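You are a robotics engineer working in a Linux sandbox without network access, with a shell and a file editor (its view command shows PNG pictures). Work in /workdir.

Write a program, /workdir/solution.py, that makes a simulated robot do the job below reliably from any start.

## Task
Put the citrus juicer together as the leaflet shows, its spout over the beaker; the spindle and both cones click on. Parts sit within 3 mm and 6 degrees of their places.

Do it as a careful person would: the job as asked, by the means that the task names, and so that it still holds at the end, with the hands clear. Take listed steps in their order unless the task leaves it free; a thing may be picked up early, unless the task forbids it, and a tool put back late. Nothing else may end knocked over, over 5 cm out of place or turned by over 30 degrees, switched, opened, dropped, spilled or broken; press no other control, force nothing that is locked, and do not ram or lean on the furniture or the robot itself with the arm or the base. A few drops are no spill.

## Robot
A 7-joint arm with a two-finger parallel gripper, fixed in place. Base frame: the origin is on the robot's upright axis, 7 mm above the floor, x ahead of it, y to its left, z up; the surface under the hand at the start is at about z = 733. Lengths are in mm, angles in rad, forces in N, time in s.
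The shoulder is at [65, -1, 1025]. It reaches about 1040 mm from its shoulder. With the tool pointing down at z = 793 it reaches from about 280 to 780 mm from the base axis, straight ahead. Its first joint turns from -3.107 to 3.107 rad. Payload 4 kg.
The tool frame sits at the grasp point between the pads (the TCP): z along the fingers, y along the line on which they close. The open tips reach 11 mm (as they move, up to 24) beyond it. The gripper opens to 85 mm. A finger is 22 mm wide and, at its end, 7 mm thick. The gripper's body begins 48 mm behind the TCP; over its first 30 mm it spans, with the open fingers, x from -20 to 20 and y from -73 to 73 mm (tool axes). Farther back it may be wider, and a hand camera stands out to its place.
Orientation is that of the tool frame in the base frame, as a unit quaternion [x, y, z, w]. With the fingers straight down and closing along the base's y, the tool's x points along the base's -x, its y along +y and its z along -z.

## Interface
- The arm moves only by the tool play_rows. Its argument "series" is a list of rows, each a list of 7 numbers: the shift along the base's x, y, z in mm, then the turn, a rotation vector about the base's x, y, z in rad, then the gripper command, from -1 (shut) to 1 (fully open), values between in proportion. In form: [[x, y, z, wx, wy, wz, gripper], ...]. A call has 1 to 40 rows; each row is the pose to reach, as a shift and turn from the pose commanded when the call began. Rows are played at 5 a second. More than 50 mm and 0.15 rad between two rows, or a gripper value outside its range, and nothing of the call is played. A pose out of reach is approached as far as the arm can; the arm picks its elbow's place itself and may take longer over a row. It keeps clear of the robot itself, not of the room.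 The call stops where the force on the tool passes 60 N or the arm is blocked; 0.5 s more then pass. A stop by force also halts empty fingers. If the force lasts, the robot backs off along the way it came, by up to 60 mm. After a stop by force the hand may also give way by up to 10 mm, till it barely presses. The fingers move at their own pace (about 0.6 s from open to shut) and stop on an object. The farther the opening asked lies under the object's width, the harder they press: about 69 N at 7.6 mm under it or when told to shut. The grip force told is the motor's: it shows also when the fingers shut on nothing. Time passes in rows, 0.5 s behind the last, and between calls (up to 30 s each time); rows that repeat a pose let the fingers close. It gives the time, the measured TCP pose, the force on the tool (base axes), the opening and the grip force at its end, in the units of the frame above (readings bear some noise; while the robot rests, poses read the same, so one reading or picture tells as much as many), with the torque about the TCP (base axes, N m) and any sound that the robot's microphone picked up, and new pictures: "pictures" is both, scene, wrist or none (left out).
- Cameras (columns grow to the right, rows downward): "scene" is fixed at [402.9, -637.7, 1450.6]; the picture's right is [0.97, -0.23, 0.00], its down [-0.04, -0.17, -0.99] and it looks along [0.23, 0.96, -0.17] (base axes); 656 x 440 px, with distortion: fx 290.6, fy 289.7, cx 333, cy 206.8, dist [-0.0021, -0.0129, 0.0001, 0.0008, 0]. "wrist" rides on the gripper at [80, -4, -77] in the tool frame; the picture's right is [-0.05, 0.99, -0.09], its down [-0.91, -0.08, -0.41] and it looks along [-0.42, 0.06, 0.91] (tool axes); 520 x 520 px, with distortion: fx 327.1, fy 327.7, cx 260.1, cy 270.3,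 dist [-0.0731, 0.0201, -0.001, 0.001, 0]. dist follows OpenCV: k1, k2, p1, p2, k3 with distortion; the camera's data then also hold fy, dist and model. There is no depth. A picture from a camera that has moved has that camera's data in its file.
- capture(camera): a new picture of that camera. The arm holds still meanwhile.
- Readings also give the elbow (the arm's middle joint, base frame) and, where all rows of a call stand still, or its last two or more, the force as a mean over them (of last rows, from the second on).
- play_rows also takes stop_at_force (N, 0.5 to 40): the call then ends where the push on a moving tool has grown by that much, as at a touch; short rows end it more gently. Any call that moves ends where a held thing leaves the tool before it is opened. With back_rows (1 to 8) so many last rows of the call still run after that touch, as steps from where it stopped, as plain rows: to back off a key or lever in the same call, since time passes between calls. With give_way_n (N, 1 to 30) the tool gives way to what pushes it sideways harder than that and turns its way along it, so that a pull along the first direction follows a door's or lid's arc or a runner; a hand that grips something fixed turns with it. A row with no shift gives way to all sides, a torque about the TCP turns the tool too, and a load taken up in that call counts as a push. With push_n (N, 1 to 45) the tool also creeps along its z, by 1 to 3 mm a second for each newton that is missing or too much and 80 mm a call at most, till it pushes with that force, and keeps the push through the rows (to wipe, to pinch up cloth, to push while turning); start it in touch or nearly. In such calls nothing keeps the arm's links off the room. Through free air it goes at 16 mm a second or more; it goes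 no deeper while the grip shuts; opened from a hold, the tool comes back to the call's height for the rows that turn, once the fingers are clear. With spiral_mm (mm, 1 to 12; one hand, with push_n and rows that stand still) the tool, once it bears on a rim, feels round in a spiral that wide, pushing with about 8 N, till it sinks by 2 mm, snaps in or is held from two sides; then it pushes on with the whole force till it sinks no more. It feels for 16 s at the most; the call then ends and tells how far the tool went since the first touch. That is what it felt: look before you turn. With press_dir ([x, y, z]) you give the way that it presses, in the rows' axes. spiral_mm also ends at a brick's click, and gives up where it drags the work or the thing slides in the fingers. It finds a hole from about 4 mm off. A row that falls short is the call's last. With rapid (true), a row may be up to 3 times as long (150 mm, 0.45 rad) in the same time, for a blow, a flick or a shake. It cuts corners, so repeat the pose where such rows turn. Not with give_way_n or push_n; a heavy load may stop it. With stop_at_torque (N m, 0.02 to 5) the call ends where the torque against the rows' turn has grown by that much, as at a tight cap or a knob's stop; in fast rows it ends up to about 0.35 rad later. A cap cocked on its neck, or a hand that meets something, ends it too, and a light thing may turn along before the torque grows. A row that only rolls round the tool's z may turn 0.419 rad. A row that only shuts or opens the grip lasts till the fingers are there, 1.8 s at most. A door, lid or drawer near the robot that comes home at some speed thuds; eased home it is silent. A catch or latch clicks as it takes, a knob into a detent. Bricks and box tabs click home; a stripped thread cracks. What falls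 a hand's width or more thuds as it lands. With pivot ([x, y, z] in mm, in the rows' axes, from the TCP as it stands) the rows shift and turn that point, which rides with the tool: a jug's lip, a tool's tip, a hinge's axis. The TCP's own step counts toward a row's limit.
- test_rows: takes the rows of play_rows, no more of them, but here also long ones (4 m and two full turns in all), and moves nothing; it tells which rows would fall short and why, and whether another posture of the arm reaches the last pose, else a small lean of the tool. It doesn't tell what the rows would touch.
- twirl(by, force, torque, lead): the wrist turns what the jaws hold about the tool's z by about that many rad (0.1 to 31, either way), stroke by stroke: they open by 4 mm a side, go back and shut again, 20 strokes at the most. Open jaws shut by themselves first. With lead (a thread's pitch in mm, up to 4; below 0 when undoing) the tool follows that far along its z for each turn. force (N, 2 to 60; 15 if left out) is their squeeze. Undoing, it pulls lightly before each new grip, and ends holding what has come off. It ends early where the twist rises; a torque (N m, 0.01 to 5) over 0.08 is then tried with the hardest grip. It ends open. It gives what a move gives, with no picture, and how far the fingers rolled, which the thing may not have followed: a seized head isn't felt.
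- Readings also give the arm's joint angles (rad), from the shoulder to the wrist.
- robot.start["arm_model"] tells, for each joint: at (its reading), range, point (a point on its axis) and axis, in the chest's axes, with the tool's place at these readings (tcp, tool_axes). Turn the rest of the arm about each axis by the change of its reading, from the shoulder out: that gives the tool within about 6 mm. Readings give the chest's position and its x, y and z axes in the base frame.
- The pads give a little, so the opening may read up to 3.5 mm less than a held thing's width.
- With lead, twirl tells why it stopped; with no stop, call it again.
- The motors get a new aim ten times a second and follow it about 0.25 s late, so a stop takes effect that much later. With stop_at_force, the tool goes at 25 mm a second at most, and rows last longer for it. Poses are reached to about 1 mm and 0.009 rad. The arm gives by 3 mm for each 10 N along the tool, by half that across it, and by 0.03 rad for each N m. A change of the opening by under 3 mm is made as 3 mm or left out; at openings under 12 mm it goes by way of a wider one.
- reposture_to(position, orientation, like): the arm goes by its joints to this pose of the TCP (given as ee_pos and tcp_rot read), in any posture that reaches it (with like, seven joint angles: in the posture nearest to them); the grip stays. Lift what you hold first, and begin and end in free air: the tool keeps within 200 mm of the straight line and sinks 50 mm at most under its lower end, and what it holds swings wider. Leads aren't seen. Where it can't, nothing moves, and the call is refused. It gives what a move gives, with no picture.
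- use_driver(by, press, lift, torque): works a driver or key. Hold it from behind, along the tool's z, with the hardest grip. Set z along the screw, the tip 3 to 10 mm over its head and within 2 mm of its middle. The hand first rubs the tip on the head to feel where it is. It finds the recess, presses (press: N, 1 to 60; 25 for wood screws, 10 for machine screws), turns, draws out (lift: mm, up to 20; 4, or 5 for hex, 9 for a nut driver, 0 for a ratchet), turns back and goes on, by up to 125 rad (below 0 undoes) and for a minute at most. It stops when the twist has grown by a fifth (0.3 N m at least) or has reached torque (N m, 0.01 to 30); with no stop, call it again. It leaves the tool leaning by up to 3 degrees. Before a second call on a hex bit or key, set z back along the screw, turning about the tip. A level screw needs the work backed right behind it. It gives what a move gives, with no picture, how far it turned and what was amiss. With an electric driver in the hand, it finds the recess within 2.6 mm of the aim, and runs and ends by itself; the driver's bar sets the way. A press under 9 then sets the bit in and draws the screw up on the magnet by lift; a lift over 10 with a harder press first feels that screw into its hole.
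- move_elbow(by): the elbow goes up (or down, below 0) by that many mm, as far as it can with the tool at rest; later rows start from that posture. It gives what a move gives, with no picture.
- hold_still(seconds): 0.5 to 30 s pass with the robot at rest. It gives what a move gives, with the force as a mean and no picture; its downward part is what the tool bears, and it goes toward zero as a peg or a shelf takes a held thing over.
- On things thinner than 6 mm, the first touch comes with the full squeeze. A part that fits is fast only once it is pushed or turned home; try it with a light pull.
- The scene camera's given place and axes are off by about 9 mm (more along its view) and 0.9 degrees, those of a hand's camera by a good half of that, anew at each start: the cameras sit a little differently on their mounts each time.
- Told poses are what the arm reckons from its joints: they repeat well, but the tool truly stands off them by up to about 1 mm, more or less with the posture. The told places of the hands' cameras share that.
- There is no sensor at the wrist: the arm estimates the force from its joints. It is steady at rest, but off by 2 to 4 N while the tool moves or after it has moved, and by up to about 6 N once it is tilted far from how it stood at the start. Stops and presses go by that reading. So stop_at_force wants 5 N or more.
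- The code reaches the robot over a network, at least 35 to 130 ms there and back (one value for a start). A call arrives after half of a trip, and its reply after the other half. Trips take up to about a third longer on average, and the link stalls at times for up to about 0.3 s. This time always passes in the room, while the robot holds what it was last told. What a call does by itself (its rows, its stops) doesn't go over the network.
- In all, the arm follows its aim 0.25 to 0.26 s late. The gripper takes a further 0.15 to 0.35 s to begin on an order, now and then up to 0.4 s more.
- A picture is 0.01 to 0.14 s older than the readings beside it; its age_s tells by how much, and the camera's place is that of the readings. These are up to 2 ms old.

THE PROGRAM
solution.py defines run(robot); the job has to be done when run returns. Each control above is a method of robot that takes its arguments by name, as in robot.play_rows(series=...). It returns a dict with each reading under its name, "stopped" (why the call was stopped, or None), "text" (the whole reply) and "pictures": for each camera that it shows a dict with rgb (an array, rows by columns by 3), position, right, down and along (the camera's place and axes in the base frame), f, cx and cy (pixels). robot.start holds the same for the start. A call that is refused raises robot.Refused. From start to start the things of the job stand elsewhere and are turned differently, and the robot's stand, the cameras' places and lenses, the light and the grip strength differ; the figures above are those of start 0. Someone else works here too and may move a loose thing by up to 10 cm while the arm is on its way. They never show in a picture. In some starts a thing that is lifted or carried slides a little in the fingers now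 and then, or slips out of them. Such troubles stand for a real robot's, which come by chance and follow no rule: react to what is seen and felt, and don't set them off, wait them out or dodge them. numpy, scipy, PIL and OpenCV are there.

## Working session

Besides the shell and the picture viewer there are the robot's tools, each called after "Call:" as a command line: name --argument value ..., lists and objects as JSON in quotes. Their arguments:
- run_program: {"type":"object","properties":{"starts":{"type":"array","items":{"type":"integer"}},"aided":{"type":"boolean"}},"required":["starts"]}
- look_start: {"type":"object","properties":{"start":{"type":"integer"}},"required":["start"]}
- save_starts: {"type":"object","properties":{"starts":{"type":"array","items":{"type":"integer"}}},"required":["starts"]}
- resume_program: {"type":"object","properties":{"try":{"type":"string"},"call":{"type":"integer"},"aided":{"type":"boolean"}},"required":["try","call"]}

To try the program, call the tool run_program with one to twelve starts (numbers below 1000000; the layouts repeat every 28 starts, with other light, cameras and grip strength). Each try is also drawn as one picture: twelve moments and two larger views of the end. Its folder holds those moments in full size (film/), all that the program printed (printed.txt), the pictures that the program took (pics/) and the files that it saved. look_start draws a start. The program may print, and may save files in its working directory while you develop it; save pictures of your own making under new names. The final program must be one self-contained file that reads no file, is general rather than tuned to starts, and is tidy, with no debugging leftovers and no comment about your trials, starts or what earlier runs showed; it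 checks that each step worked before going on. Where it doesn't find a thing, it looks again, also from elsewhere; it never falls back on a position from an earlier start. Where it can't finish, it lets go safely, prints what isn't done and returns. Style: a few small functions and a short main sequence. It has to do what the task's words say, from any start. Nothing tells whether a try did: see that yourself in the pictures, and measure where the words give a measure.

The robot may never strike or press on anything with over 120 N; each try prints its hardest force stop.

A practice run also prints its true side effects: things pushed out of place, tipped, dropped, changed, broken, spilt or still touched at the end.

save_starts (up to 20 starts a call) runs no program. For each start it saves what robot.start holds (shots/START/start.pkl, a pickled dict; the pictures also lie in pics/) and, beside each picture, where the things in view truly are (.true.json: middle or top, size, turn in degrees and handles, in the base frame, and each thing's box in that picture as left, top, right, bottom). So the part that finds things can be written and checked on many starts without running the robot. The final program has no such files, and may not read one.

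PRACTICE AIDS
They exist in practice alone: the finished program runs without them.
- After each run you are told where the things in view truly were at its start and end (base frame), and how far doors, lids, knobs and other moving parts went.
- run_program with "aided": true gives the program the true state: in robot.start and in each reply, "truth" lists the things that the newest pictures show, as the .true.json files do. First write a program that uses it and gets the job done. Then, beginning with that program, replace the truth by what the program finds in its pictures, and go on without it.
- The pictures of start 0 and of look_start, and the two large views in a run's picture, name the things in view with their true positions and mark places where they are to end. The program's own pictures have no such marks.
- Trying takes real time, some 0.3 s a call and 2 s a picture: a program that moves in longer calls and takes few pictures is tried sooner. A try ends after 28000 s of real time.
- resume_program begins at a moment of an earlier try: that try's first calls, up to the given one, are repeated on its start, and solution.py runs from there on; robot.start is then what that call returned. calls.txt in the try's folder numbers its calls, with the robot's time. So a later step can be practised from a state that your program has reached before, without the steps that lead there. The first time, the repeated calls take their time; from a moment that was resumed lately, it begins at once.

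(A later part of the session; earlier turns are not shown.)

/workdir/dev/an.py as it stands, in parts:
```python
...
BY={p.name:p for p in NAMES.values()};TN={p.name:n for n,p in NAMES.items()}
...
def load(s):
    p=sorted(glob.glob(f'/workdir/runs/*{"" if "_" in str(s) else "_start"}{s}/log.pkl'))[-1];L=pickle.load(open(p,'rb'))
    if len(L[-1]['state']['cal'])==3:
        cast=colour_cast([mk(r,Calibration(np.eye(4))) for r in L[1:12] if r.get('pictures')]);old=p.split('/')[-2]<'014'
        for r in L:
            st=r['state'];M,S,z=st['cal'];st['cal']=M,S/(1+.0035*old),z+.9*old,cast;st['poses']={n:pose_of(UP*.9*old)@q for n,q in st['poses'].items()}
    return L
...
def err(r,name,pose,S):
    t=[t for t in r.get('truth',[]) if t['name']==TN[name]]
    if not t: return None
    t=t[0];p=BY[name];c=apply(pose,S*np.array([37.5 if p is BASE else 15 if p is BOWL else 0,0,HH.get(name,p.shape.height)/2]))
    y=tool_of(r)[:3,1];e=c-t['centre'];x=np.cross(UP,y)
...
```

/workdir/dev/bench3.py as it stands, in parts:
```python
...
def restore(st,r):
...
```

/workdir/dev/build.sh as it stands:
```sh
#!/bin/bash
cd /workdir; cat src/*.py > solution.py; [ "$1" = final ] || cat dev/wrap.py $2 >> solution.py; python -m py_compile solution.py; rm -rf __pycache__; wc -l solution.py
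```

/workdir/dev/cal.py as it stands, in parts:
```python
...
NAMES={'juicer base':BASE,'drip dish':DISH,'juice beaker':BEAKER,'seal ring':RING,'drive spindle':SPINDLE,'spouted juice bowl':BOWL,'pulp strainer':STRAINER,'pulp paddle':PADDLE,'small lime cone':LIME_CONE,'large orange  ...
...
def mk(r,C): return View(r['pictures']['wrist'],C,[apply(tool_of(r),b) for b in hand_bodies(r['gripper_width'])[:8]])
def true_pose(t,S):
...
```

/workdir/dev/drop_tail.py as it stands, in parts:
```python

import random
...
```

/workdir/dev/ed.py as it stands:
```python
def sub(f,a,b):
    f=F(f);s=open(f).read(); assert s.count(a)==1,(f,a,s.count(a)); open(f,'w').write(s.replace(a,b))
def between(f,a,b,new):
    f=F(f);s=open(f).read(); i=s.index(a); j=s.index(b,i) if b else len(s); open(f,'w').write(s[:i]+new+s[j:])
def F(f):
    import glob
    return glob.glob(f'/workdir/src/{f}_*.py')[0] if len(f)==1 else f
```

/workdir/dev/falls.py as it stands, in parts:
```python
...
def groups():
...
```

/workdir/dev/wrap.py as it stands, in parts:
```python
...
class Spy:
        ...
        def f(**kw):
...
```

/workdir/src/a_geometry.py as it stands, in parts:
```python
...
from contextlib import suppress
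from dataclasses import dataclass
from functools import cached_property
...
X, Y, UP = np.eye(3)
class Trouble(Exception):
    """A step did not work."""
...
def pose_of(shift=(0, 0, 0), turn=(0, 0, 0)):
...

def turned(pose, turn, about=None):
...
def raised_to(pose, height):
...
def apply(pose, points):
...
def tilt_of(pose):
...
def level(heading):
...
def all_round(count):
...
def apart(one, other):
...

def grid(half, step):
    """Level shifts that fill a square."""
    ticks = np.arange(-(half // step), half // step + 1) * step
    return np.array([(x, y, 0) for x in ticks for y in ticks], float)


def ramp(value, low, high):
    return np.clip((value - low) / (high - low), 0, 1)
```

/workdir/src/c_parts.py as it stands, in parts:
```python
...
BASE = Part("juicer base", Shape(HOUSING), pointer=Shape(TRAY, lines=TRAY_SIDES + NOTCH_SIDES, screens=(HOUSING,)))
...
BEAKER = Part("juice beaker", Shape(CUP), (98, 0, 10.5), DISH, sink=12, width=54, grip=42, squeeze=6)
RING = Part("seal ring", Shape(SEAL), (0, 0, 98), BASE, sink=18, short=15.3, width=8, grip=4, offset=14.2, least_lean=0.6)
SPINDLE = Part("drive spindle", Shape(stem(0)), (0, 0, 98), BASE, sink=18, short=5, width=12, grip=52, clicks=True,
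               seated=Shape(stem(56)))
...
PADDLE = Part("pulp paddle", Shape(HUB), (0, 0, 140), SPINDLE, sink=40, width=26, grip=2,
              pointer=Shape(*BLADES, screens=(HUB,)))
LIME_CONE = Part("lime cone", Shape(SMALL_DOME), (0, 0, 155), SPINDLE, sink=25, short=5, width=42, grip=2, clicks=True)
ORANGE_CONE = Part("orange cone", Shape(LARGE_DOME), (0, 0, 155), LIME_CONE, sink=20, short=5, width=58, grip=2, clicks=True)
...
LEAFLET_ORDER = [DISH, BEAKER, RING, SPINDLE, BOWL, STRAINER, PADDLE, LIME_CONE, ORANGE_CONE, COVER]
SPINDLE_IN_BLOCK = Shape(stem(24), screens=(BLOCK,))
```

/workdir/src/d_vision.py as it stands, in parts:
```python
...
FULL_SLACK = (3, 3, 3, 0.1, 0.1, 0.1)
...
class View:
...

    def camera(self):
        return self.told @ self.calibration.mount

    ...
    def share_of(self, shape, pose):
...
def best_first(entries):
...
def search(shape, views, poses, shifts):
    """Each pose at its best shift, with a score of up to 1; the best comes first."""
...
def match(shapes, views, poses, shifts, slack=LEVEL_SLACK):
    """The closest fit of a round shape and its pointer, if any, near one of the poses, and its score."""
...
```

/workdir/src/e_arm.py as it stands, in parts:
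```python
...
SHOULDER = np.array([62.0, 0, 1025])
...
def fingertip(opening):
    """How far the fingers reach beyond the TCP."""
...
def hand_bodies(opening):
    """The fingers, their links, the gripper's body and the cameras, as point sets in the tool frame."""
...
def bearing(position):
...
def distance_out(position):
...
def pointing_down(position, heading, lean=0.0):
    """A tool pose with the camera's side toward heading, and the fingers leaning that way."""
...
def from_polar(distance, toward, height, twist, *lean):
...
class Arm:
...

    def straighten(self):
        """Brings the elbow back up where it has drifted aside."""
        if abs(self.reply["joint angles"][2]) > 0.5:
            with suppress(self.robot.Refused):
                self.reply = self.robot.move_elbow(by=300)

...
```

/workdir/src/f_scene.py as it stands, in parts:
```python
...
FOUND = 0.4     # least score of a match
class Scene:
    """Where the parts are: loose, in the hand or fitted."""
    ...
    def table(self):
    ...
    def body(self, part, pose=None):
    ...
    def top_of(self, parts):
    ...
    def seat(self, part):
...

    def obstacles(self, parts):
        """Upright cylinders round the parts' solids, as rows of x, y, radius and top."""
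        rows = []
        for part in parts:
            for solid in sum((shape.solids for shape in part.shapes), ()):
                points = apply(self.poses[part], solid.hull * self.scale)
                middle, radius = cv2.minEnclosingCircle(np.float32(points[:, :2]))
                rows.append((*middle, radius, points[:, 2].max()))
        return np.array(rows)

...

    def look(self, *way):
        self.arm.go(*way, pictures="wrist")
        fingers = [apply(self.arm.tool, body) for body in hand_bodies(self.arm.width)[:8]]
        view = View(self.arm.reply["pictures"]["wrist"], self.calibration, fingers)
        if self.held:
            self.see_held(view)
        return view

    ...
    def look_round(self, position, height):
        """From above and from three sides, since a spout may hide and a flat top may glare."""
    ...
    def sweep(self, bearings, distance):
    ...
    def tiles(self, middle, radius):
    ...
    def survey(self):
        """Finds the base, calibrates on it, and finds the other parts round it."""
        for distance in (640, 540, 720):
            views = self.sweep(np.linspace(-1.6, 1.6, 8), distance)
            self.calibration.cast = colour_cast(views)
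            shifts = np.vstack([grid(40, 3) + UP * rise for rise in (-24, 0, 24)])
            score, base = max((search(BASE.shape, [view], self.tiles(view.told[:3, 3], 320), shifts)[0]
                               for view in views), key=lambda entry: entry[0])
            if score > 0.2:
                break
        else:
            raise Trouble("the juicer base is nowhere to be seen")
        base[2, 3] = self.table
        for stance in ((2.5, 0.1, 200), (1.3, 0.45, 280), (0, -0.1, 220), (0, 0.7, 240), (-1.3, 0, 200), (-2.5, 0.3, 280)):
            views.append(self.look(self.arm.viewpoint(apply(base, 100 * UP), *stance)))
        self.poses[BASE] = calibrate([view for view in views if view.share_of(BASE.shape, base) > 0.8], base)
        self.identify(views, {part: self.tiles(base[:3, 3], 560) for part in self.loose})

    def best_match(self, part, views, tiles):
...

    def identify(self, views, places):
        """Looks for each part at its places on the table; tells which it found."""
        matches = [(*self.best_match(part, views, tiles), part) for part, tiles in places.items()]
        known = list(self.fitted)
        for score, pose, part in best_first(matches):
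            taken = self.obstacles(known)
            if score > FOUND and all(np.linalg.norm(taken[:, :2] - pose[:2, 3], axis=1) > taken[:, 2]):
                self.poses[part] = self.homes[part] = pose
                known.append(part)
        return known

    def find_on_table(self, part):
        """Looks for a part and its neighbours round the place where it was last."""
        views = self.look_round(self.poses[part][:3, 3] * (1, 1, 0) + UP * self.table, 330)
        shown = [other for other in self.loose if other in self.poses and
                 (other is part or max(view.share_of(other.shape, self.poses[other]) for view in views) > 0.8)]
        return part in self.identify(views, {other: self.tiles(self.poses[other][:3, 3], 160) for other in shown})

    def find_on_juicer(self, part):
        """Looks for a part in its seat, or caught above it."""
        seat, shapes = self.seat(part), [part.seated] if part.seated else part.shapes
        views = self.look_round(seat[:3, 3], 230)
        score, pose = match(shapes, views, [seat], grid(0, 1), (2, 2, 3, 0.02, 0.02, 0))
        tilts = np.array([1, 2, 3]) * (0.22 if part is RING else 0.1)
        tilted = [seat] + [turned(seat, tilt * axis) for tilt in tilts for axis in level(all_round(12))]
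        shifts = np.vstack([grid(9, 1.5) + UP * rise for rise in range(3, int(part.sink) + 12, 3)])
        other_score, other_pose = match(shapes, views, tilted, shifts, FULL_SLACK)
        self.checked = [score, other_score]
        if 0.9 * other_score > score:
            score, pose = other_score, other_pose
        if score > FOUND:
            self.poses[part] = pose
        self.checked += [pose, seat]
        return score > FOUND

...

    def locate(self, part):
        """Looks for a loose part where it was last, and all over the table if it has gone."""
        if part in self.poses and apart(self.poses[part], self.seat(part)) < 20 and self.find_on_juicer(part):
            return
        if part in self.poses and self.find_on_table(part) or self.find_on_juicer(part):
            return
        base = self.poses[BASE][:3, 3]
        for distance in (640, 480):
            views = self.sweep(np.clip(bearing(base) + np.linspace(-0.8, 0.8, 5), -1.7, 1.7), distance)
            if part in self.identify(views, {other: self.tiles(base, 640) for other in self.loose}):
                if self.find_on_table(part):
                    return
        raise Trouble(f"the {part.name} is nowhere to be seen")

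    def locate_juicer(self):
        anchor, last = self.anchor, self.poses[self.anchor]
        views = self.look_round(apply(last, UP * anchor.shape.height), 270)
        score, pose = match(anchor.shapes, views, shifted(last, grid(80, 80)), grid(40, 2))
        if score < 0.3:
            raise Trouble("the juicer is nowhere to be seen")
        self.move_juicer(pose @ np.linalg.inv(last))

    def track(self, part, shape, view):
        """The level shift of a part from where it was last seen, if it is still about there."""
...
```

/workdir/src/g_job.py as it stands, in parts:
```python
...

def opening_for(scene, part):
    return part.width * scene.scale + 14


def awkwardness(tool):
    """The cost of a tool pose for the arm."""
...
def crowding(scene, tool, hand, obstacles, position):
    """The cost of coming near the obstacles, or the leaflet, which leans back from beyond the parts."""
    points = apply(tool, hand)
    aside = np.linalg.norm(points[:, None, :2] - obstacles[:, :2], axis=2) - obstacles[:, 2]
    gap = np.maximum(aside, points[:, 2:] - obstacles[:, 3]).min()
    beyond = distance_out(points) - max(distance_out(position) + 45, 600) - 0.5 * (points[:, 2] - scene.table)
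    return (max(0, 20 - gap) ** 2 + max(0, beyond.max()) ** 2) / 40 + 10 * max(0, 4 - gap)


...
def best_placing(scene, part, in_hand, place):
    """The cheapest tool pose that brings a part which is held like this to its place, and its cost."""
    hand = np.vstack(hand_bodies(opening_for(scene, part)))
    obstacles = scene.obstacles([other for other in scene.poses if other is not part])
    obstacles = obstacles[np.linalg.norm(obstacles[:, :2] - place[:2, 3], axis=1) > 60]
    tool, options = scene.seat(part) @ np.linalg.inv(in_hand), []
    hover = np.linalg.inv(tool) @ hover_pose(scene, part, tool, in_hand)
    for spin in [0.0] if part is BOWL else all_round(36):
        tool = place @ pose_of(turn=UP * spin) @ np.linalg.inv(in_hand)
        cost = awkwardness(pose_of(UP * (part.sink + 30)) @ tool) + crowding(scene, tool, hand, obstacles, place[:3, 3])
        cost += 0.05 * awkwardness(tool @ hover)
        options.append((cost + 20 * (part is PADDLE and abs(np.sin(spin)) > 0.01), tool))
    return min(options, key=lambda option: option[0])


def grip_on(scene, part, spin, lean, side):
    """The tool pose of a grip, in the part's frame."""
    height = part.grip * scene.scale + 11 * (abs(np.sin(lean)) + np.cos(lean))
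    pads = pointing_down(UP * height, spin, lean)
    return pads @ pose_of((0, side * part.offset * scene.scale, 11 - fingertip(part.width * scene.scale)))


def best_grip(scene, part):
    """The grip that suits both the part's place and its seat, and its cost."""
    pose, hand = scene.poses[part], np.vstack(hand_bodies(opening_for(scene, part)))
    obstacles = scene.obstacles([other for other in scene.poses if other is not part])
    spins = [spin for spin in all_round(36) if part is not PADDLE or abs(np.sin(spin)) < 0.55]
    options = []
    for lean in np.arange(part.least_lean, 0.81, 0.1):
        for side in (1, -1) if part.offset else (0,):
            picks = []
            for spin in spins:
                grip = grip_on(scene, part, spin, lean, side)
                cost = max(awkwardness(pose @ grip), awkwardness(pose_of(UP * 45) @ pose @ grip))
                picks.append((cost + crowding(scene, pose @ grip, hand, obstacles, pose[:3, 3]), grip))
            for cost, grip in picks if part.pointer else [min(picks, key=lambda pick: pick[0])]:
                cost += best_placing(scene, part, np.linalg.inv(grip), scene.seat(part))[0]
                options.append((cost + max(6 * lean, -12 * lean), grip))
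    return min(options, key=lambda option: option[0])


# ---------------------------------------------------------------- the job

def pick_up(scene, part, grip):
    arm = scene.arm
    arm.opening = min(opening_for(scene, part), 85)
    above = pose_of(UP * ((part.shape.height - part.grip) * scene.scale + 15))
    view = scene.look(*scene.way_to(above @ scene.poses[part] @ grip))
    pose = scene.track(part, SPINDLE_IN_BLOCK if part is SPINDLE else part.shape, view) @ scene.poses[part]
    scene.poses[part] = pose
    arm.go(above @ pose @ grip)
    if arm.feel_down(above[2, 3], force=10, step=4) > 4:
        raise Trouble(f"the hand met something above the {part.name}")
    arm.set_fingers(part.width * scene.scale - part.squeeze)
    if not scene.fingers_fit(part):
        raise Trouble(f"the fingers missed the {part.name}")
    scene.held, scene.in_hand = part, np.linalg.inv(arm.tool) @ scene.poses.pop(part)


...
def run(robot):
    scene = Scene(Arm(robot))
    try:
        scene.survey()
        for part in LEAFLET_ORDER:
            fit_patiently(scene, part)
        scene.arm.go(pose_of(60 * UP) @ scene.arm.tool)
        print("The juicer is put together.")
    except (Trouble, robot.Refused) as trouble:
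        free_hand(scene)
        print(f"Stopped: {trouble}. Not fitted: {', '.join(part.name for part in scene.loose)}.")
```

View /workdir/dev/m.png

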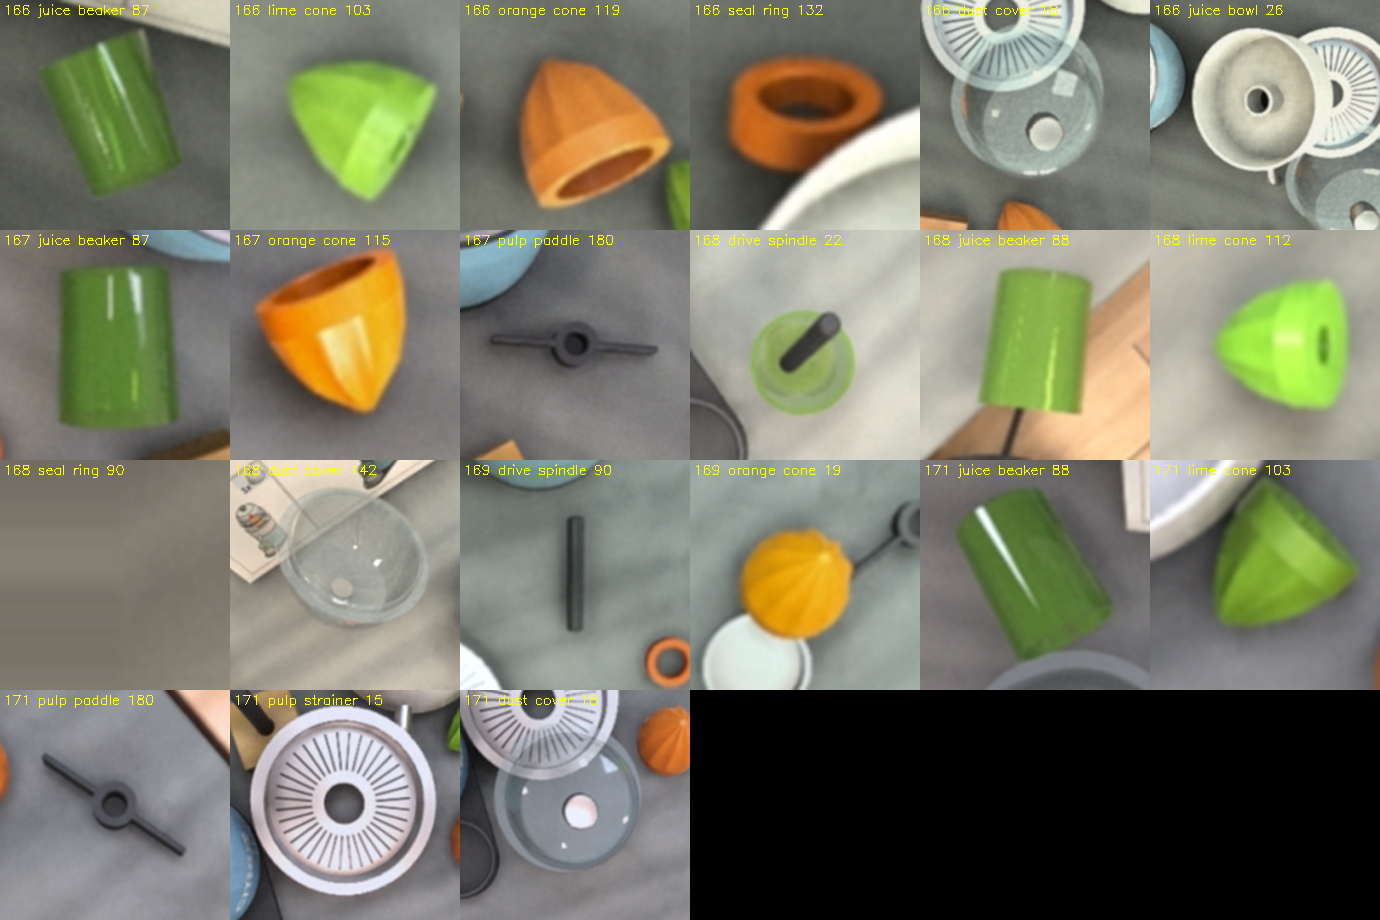

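```bash
cd /workdir/dev && cat > t_e.py <<'E'
from ed import *
between('a','def grid(','def ramp(','''def grid(half, step, rises=(0,)):
    """Shifts that fill a level square at each of the rises."""
    ticks = np.arange(-(half // step), half // step + 1) * step
    return np.array([(x, y, z) for z in rises for x in ticks for y in ticks], float)


def tilts(most, step):
    """Turns that tilt an upright thing every way, about a step apart."""
    return [tilt * axis for tilt in np.arange(0, most + step / 2, step)
            for axis in level(all_round(int(2 * np.pi * np.sin(tilt) / step) + 1))]


''')
sub('a','from dataclasses','from copy import copy\nfrom dataclasses')
sub('f','np.vstack([grid(40, 3) + UP * rise for rise in (-24, 0, 24)])','grid(40, 3, (-24, 0, 24))')
between('f','        tilts = np.array([1, 2, 3])','        self.checked = ','''        step = 0.22 if part is RING else 0.1
        tilted = [turned(seat, tilt) for tilt in tilts(3 * step, step)]
        other_score, other_pose = match(shapes, views, tilted, grid(9, 1.5, range(3, part.sink + 12, 3)), FULL_SLACK)
''')
sub('d','''    def camera(self):''','''    def blurred(self):
        """The same view with wider edges, for a rough search."""
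        view, field = copy(self), self.edge_field
        real, imaginary, size = (cv2.GaussianBlur(layer, (0, 0), 3) for layer in (field.real, field.imag, abs(field)))
        view.edge_field = (real + 1j * imaginary) / (size + 0.15)
        return view

    def camera(self):''')
sub('f','''    def identify(self''','''    def match_fallen(self, part, views, place):
        """The best fit of a part that lies any way up round a place, on the table or on other parts."""
        shape, poses = part.shape, []
        middle, step = shape.hull.mean(0) * self.scale, min(12 / np.hypot(shape.radius, shape.height / 2), 0.3)
        for tilt in tilts(2.2 if shape.height > 1.5 * shape.radius else 0.9, step):
            pose = pose_of(place * (1, 1, 0), tilt) @ pose_of(-middle)
            poses.append(pose_of(UP * (self.table - apply(pose, shape.hull * self.scale)[:, 2].min())) @ pose)
        shifts = np.vstack([grid(210, 5), grid(90, 5, np.arange(10, self.top_of(self.fitted) - self.table, 10))])
        rough = search(shape, [view.blurred() for view in views], poses, shifts)[:20]
        poses = [turned(pose, pose[:3, :3] @ tilt, apply(pose, middle))
                 for _, pose in rough for tilt in tilts(0.6 * step, 0.3 * step)]
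        return match(part.shapes, views, poses, grid(6, 2, range(-6, 7, 2)), FULL_SLACK)

    def identify(self''')
sub('e','''    def straighten(self):''','''    def stand_up(self):
        """Takes the posture that all moves are planned from: elbow up, wrist untwisted, high over the table."""
        toward = float(bearing(self.tool[:3, 3]))
        tool = from_polar(500, toward, SHOULDER[2] + 125, 0, 0, 0, 0)
        self.reply = self.robot.reposture_to(position=tool[:3, 3].tolist(), like=[toward, 0.5, 0, 0.9, 0, 1.75, 0],
                                             orientation=Rotation.from_matrix(tool[:3, :3]).as_quat().tolist())

    def straighten(self):''')
sub('g','''        scene.survey()
''','''        scene.arm.stand_up()
        scene.survey()
''')
E
python t_e.py; cat > bench4.py <<'E'
from falls import *
from bench3 import restore
from multiprocessing import Pool
G=[g for g in groups() if (not g[4] or g[4]['tilt'] not in(0,1,180)) and re.search(sys.argv[2],f'{g[0]} {g[1]}')]
def job(k):
    s,name,R,st,t=G[k];sc=restore(st,R[0]);p=BY[name];V=[mk(r,sc.calibration) for r in R];t0=time.time()
    score,pose=sc.match_fallen(p,V,sc.poses[p][:3,3]);dt=time.time()-t0;up=sc.best_match(p,V,sc.tiles(sc.poses[p][:3,3],160))[0]
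    print(s,name,'%.2f up %.2f'%(score,up),f(err(dict(R[0],truth=[t] if t else []),name,pose,sc.scale)),'%.0fs'%dt,flush=True)
Pool(2).map(job,range(len(G)),1)
E
python bench4.py x .
```

```text
166 lime cone 0.64 up 0.30 [0.3 0.3 0.4 103.2 103.0 0.0] 41s
166 juice beaker 0.55 up 0.00 [-0.2 0.4 -1.2 87.8 87.0 0.0] 62s
166 seal ring 0.61 up 0.32 [-0.4 -0.3 0.2 47.7 132.0 0.0] 21s
166 orange cone 0.70 up 0.27 [-0.3 -0.5 0.6 119.6 119.0 0.0] 48s
166 juice bowl 0.60 up 0.23 [-0.5 -0.1 0.3 25.7 26.0 2.3] 57s
166 dust cover 0.64 up 0.38 [-0.4 0.0 -0.3 18.7 18.0 0.0] 88s
167 juice beaker 0.50 up 0.07 [0.3 0.8 -1.1 87.4 87.0 0.0] 69s
167 orange cone 0.69 up 0.27 [-0.1 0.7 -1.4 113.4 115.0 0.0] 50s
168 drive spindle 0.43 up 0.00 [-14.4 -68.0 -14.7 21.8 22.0 0.0] 66s
168 juice beaker 0.65 up 0.24 [-0.0 1.5 -1.1 88.2 88.0 0.0] 76s
168 seal ring 0.19 up 0.00 [-120.4 801.1 -0.8 58.5 90.0 0.0] 20s
168 lime cone 0.68 up 0.36 [-0.1 1.1 -0.2 112.1 112.0 0.0] 52s
168 pulp paddle 0.17 up 0.21 [26.7 -90.9 732.4 41.0 90.0 0.0] 28s
169 drive spindle 0.83 up 0.13 [0.6 0.3 1.1 87.3 90.0 0.0] 70s
168 dust cover 0.38 up 0.33 [-72.0 -212.1 31.9 36.4 142.0 0.0] 91s
169 orange cone 0.77 up 0.56 [0.5 -4.2 0.9 17.1 19.0 0.0] 60s
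169 juice beaker 0.00 up 0.00 [149.1 -36.7 758.1 129.0 87.0 0.0] 78s
169 pulp paddle 0.00 up 0.00 - 28s
169 pulp strainer 0.82 up 0.82 - 56s
Still running in the background as job /tmp/bash_jobs.1000/683604d7e527 (pid 6119).
```

```bash
cd /workdir/dev && cat > t_e.py <<'E'
from ed import *
between('f','    def obstacles(self','    def look(self','''    def obstacles(self, parts, among=None):
        """Upright cylinders round the parts, as rows of x, y, radius and top; a fence of thin ones round a place."""
        rows = []
        for part in parts:
            for solid in sum((shape.solids for shape in part.shapes), ()):
                points = apply(self.poses[part], solid.hull * self.scale)
                middle, radius = cv2.minEnclosingCircle(np.float32(points[:, :2]))
                if among is not None and np.linalg.norm(among[:2] - middle) < radius:
                    rows.extend(np.insert(points, 2, 4, axis=1))
                else:
                    rows.append((*middle, radius, points[:, 2].max()))
        return np.array(rows)

    def way_to(self, tool):
        """Up, across above all the parts, and down."""
        points = np.vstack(hand_bodies(0) + ([self.body(self.held, self.in_hand)] if self.held else [40 * UP]))
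        hang = max(pose[2, 3] - apply(pose, points)[:, 2].min() for pose in (tool, self.arm.tool))
        height = self.top_of(self.poses) + hang + 25
        return raised_to(self.arm.tool, height), raised_to(tool, height), tool

''')
between('f','    def identify(self','    def find_on_juicer','''    def identify(self, views, places):
        """Looks for each part at its places on the table; gives the scores of those that it found."""
        matches = [(*self.best_match(part, views, tiles), part) for part, tiles in places.items()]
        scores = {}
        for score, pose, part in best_first(matches):
            taken = self.obstacles([*self.fitted, *scores])
            if score > FOUND and all(np.linalg.norm(taken[:, :2] - pose[:2, 3], axis=1) > taken[:, 2]):
                self.poses[part] = self.homes[part] = pose
                scores[part] = score
        return scores

    def find_nearby(self, part):
        """Looks for a part and its neighbours round the place where it was last."""
        place, disturbed = self.poses[part][:3, 3], self.poses[part] is not self.homes.get(part)
        views = self.look_round(place * (1, 1, 0) + UP * self.table, 330)
        shown = [other for other in self.loose if other in self.poses and
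                 (other is part or max(view.share_of(other.shape, self.poses[other]) for view in views) > 0.8)]
        scores = self.identify(views, {other: self.tiles(self.poses[other][:3, 3], 160) for other in shown})
        if disturbed or part not in scores:
            score, pose = self.match_fallen(part, views, place)
            self.checked = [scores.get(part, 0), score, pose, pose]
            if score > max(FOUND, 1.15 * scores.get(part, 0)):
                self.poses[part], scores[part] = pose, score
        return part in scores

''')
between('f','    def locate(self, part)','    def locate_juicer','''    def locate(self, part):
        """Looks for a loose part where it was last, and all over the table if it has gone."""
        if part in self.poses and apart(self.poses[part], self.seat(part)) < 20 and self.find_on_juicer(part):
            return
        if part in self.poses and self.find_nearby(part) or self.find_on_juicer(part):
            return
        base = self.poses[BASE][:3, 3]
        for distance in (640, 480):
            views = self.sweep(np.clip(bearing(base) + np.linspace(-0.8, 0.8, 5), -1.7, 1.7), distance)
            if part not in self.identify(views, {other: self.tiles(base, 640) for other in self.loose}):
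                score, pose = best_first([self.match_fallen(part, [view], view.told[:3, 3]) for view in views])[0]
                if score < FOUND:
                    continue
                self.poses[part] = pose
            if self.find_nearby(part):
                return
        raise Trouble(f"the {part.name} is nowhere to be seen")

''')
sub('f','''            score, base = max((search(BASE.shape, [view], self.tiles(view.told[:3, 3], 320), shifts)[0]
                               for view in views), key=lambda entry: entry[0])
''','''            score, base = best_first([search(BASE.shape, [view], self.tiles(view.told[:3, 3], 320), shifts)[0]
                                      for view in views])[0]
''')
sub('g','''    gap = np.maximum(aside, points[:, 2:] - obstacles[:, 3]).min()
''','''    gap = min(np.maximum(aside, points[:, 2:] - obstacles[:, 3]).min(), points[hand[:, 2] < -48, 2].min() - scene.table)
''')
sub('g','coming near the obstacles, or the leaflet','coming near the obstacles, the table, or the leaflet')
between('g','def grip_on(','# ---------------------------------------------------------------- the job','''def grip_on(scene, part, spin, lean, side):
    """The tool pose of a grip on a loose part, with the fingertips clear of what it rests on."""
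    height = part.grip * scene.scale + 11 * (abs(np.sin(lean)) + np.cos(lean))
    tip = fingertip(part.width * scene.scale)
    tool = scene.poses[part] @ pointing_down(UP * height, spin, lean) @ pose_of((0, side * part.offset * scene.scale, 11 - tip))
    hang = 11 * abs(tool[2, 0]) - tip * tool[2, 2]
    return raised_to(tool, scene.body(part)[:, 2].min() + hang + 1.5)


def best_grip(scene, part):
    """The grip that suits both the part's place and its seat, in the part's frame, and its cost."""
    pose, hand = scene.poses[part], np.vstack(hand_bodies(opening_for(scene, part)))
    obstacles = scene.obstacles([other for other in scene.poses if other is not part], scene.body(part).mean(0))
    spins = [spin for spin in all_round(36) if part is not PADDLE or abs(np.sin(spin)) < 0.55]

    def cost_of(tool):
        return (max(awkwardness(tool), awkwardness(pose_of(UP * 45) @ tool)) + 1000 * tool[2, 1] ** 2
                + crowding(scene, tool, hand, obstacles, pose[:3, 3]))

    options = []
    for lean in np.arange(part.least_lean, 1.31 if tilt_of(pose) > 1 else 0.81, 0.1):
        for side in (1, -1) if part.offset else (0,):
            picks = [(cost_of(tool), tool) for tool in (grip_on(scene, part, spin, lean, side) for spin in spins)]
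            for cost, tool in picks if part.pointer else [cheapest(picks)]:
                cost += best_placing(scene, part, np.linalg.inv(tool) @ pose, scene.seat(part))[0]
                options.append((cost + max(6 * lean, -12 * lean), np.linalg.inv(pose) @ tool))
    return cheapest(options)


''')
sub('g','''    return min(options, key=lambda option: option[0])
''','''    return cheapest(options)
''')
sub('g','def opening_for(','''def cheapest(options):
    return min(options, key=lambda option: option[0])


def opening_for(''')
between('g','    above = pose_of(UP * ((part.shape.height','    scene.poses[part] = pose\n','''    tips = apply(scene.poses[part] @ grip, np.vstack(hand_bodies(arm.opening)[:2]))
    above = pose_of(UP * (scene.top_of([part]) + 15 - tips[:, 2].min()))
    view = scene.look(*scene.way_to(above @ scene.poses[part] @ grip))
    in_block = part is SPINDLE and scene.poses[part] is scene.homes.get(part)
    pose = scene.track(part, SPINDLE_IN_BLOCK if in_block else part.shape, view) @ scene.poses[part]
''')
E
python t_e.py; cat /tmp/bash_jobs.1000/683604d7e527/stdout | tail -7; cat > plan2.py <<'E'
"""planner on randomly lying parts"""
from cal import *
TT=pickle.load(open('T.pkl','rb'));rng=np.random.default_rng(0)
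class R: start=pickle.load(open('../shots/0/start.pkl','rb'))
for s in map(int,sys.argv[1:]):
    T=TT[s];S=T['juicer base']['size'][1]/195;sc=Scene(Arm(R));sc.calibration.scale=S;sc.calibration.table=T['juicer base']['foot_top_z'][0]
    sc.poses={p:true_pose(T[n],S) for n,p in NAMES.items()};t0=time.time();o=[]
    for p in LEAFLET_ORDER:
        tilt={BEAKER:1.53,SPINDLE:1.57,LIME_CONE:1.9,ORANGE_CONE:2.05}.get(p)
        if tilt:
            home=sc.poses[p];q=[]
            for h in all_round(6):
                P=turned(home,tilt*level(bearing(home[:3,3])+h+np.pi/2));P[2,3]+=sc.table-sc.body(p,P)[:,2].min();sc.poses[p]=P
                c,g=best_grip(sc,p);q.append(f'{c:.0f}/{np.arctan2(g[2,0],-g[2,2]):.1f}')
            o.append(f'{p.name[:6]} {distance_out(home[:3,3]):.0f} '+' '.join(q))
        sc.poses[p]=sc.seat(p);sc.fitted.append(p)
    print(f'{s:2}',round(distance_out(sc.poses[BASE][:3,3])),round(time.time()-t0));[print('   ',x) for x in o]
E
python plan2.py 0 2 5 14
```

```text
168 pulp paddle 0.17 up 0.21 [26.7 -90.9 732.4 41.0 90.0 0.0] 28s
169 drive spindle 0.83 up 0.13 [0.6 0.3 1.1 87.3 90.0 0.0] 70s
168 dust cover 0.38 up 0.33 [-72.0 -212.1 31.9 36.4 142.0 0.0] 91s
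169 orange cone 0.77 up 0.56 [0.5 -4.2 0.9 17.1 19.0 0.0] 60s
169 juice beaker 0.00 up 0.00 [149.1 -36.7 758.1 129.0 87.0 0.0] 78s
169 pulp paddle 0.00 up 0.00 - 28s
169 pulp strainer 0.82 up 0.82 - 56s
 0 665 18
    juice  644 308/1.3 366/1.3 352/1.3 169/-0.3 11/1.0 26/1.3
    drive  643 513/1.3 44/1.3 14/1.3 114/1.3 11/0.8 46/1.3
    lime c 471 11/1.3 10/1.2 13/1.2 125/1.3 11/1.2 28/1.3
    orange 762 804/1.3 292/1.3 9/1.3 115/1.3 9/1.3 292/1.3
 2 555 25
    juice  564 217/1.3 60/1.3 16/1.0 126/1.3 25/1.2 33/1.3
    drive  583 349/1.3 42/1.3 211/1.3 113/1.3 7/0.9 124/1.3
    lime c 328 37/1.3 11/1.2 18/1.1 269/1.3 13/1.2 13/1.3
    orange 450 112/1.3 434/1.3 59/1.3 158/1.3 13/1.3 13/1.3
 5 550 22
    juice  737 583/1.3 311/1.2 94/1.0 420/1.3 115/-0.3 310/1.2
    drive  646 443/1.3 48/1.3 484/1.3 190/1.3 14/0.9 83/1.3
    lime c 520 189/1.3 222/1.3 182/1.3 161/1.3 14/1.2 15/1.3
    orange 518 215/1.3 493/1.3 293/1.3 123/1.3 10/1.3 12/1.3
14 633 21
    juice  486 22/1.3 13/1.2 9/0.7 116/1.3 9/0.7 18/1.3
    drive  574 380/1.3 51/1.3 6/0.8 111/1.3 6/0.8 46/1.3
    lime c 708 532/1.3 475/1.3 761/1.3 530/1.3 20/1.3 198/1.3
    orange 601 438/1.3 534/1.3 332/1.3 119/1.3 9/1.3 111/1.3
```

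```bash
cd /workdir/dev && tail -n +20 /tmp/bash_jobs.1000/683604d7e527/stdout; cat /tmp/bash_jobs.1000/683604d7e527/stderr | tail -5; ps aux | grep bench4 | head; ./build.sh dev
```

```text
169 dust cover 0.56 up 0.59 - 98s
169 juice bowl 0.66 up 0.66 - 64s
171 lime cone 0.67 up 0.33 [0.2 0.2 0.2 102.6 103.0 0.0] 74s
agent     6279  0.0  0.0   4320  2684 ?        S    18:40   0:00 grep bench4
1141 solution.py
```

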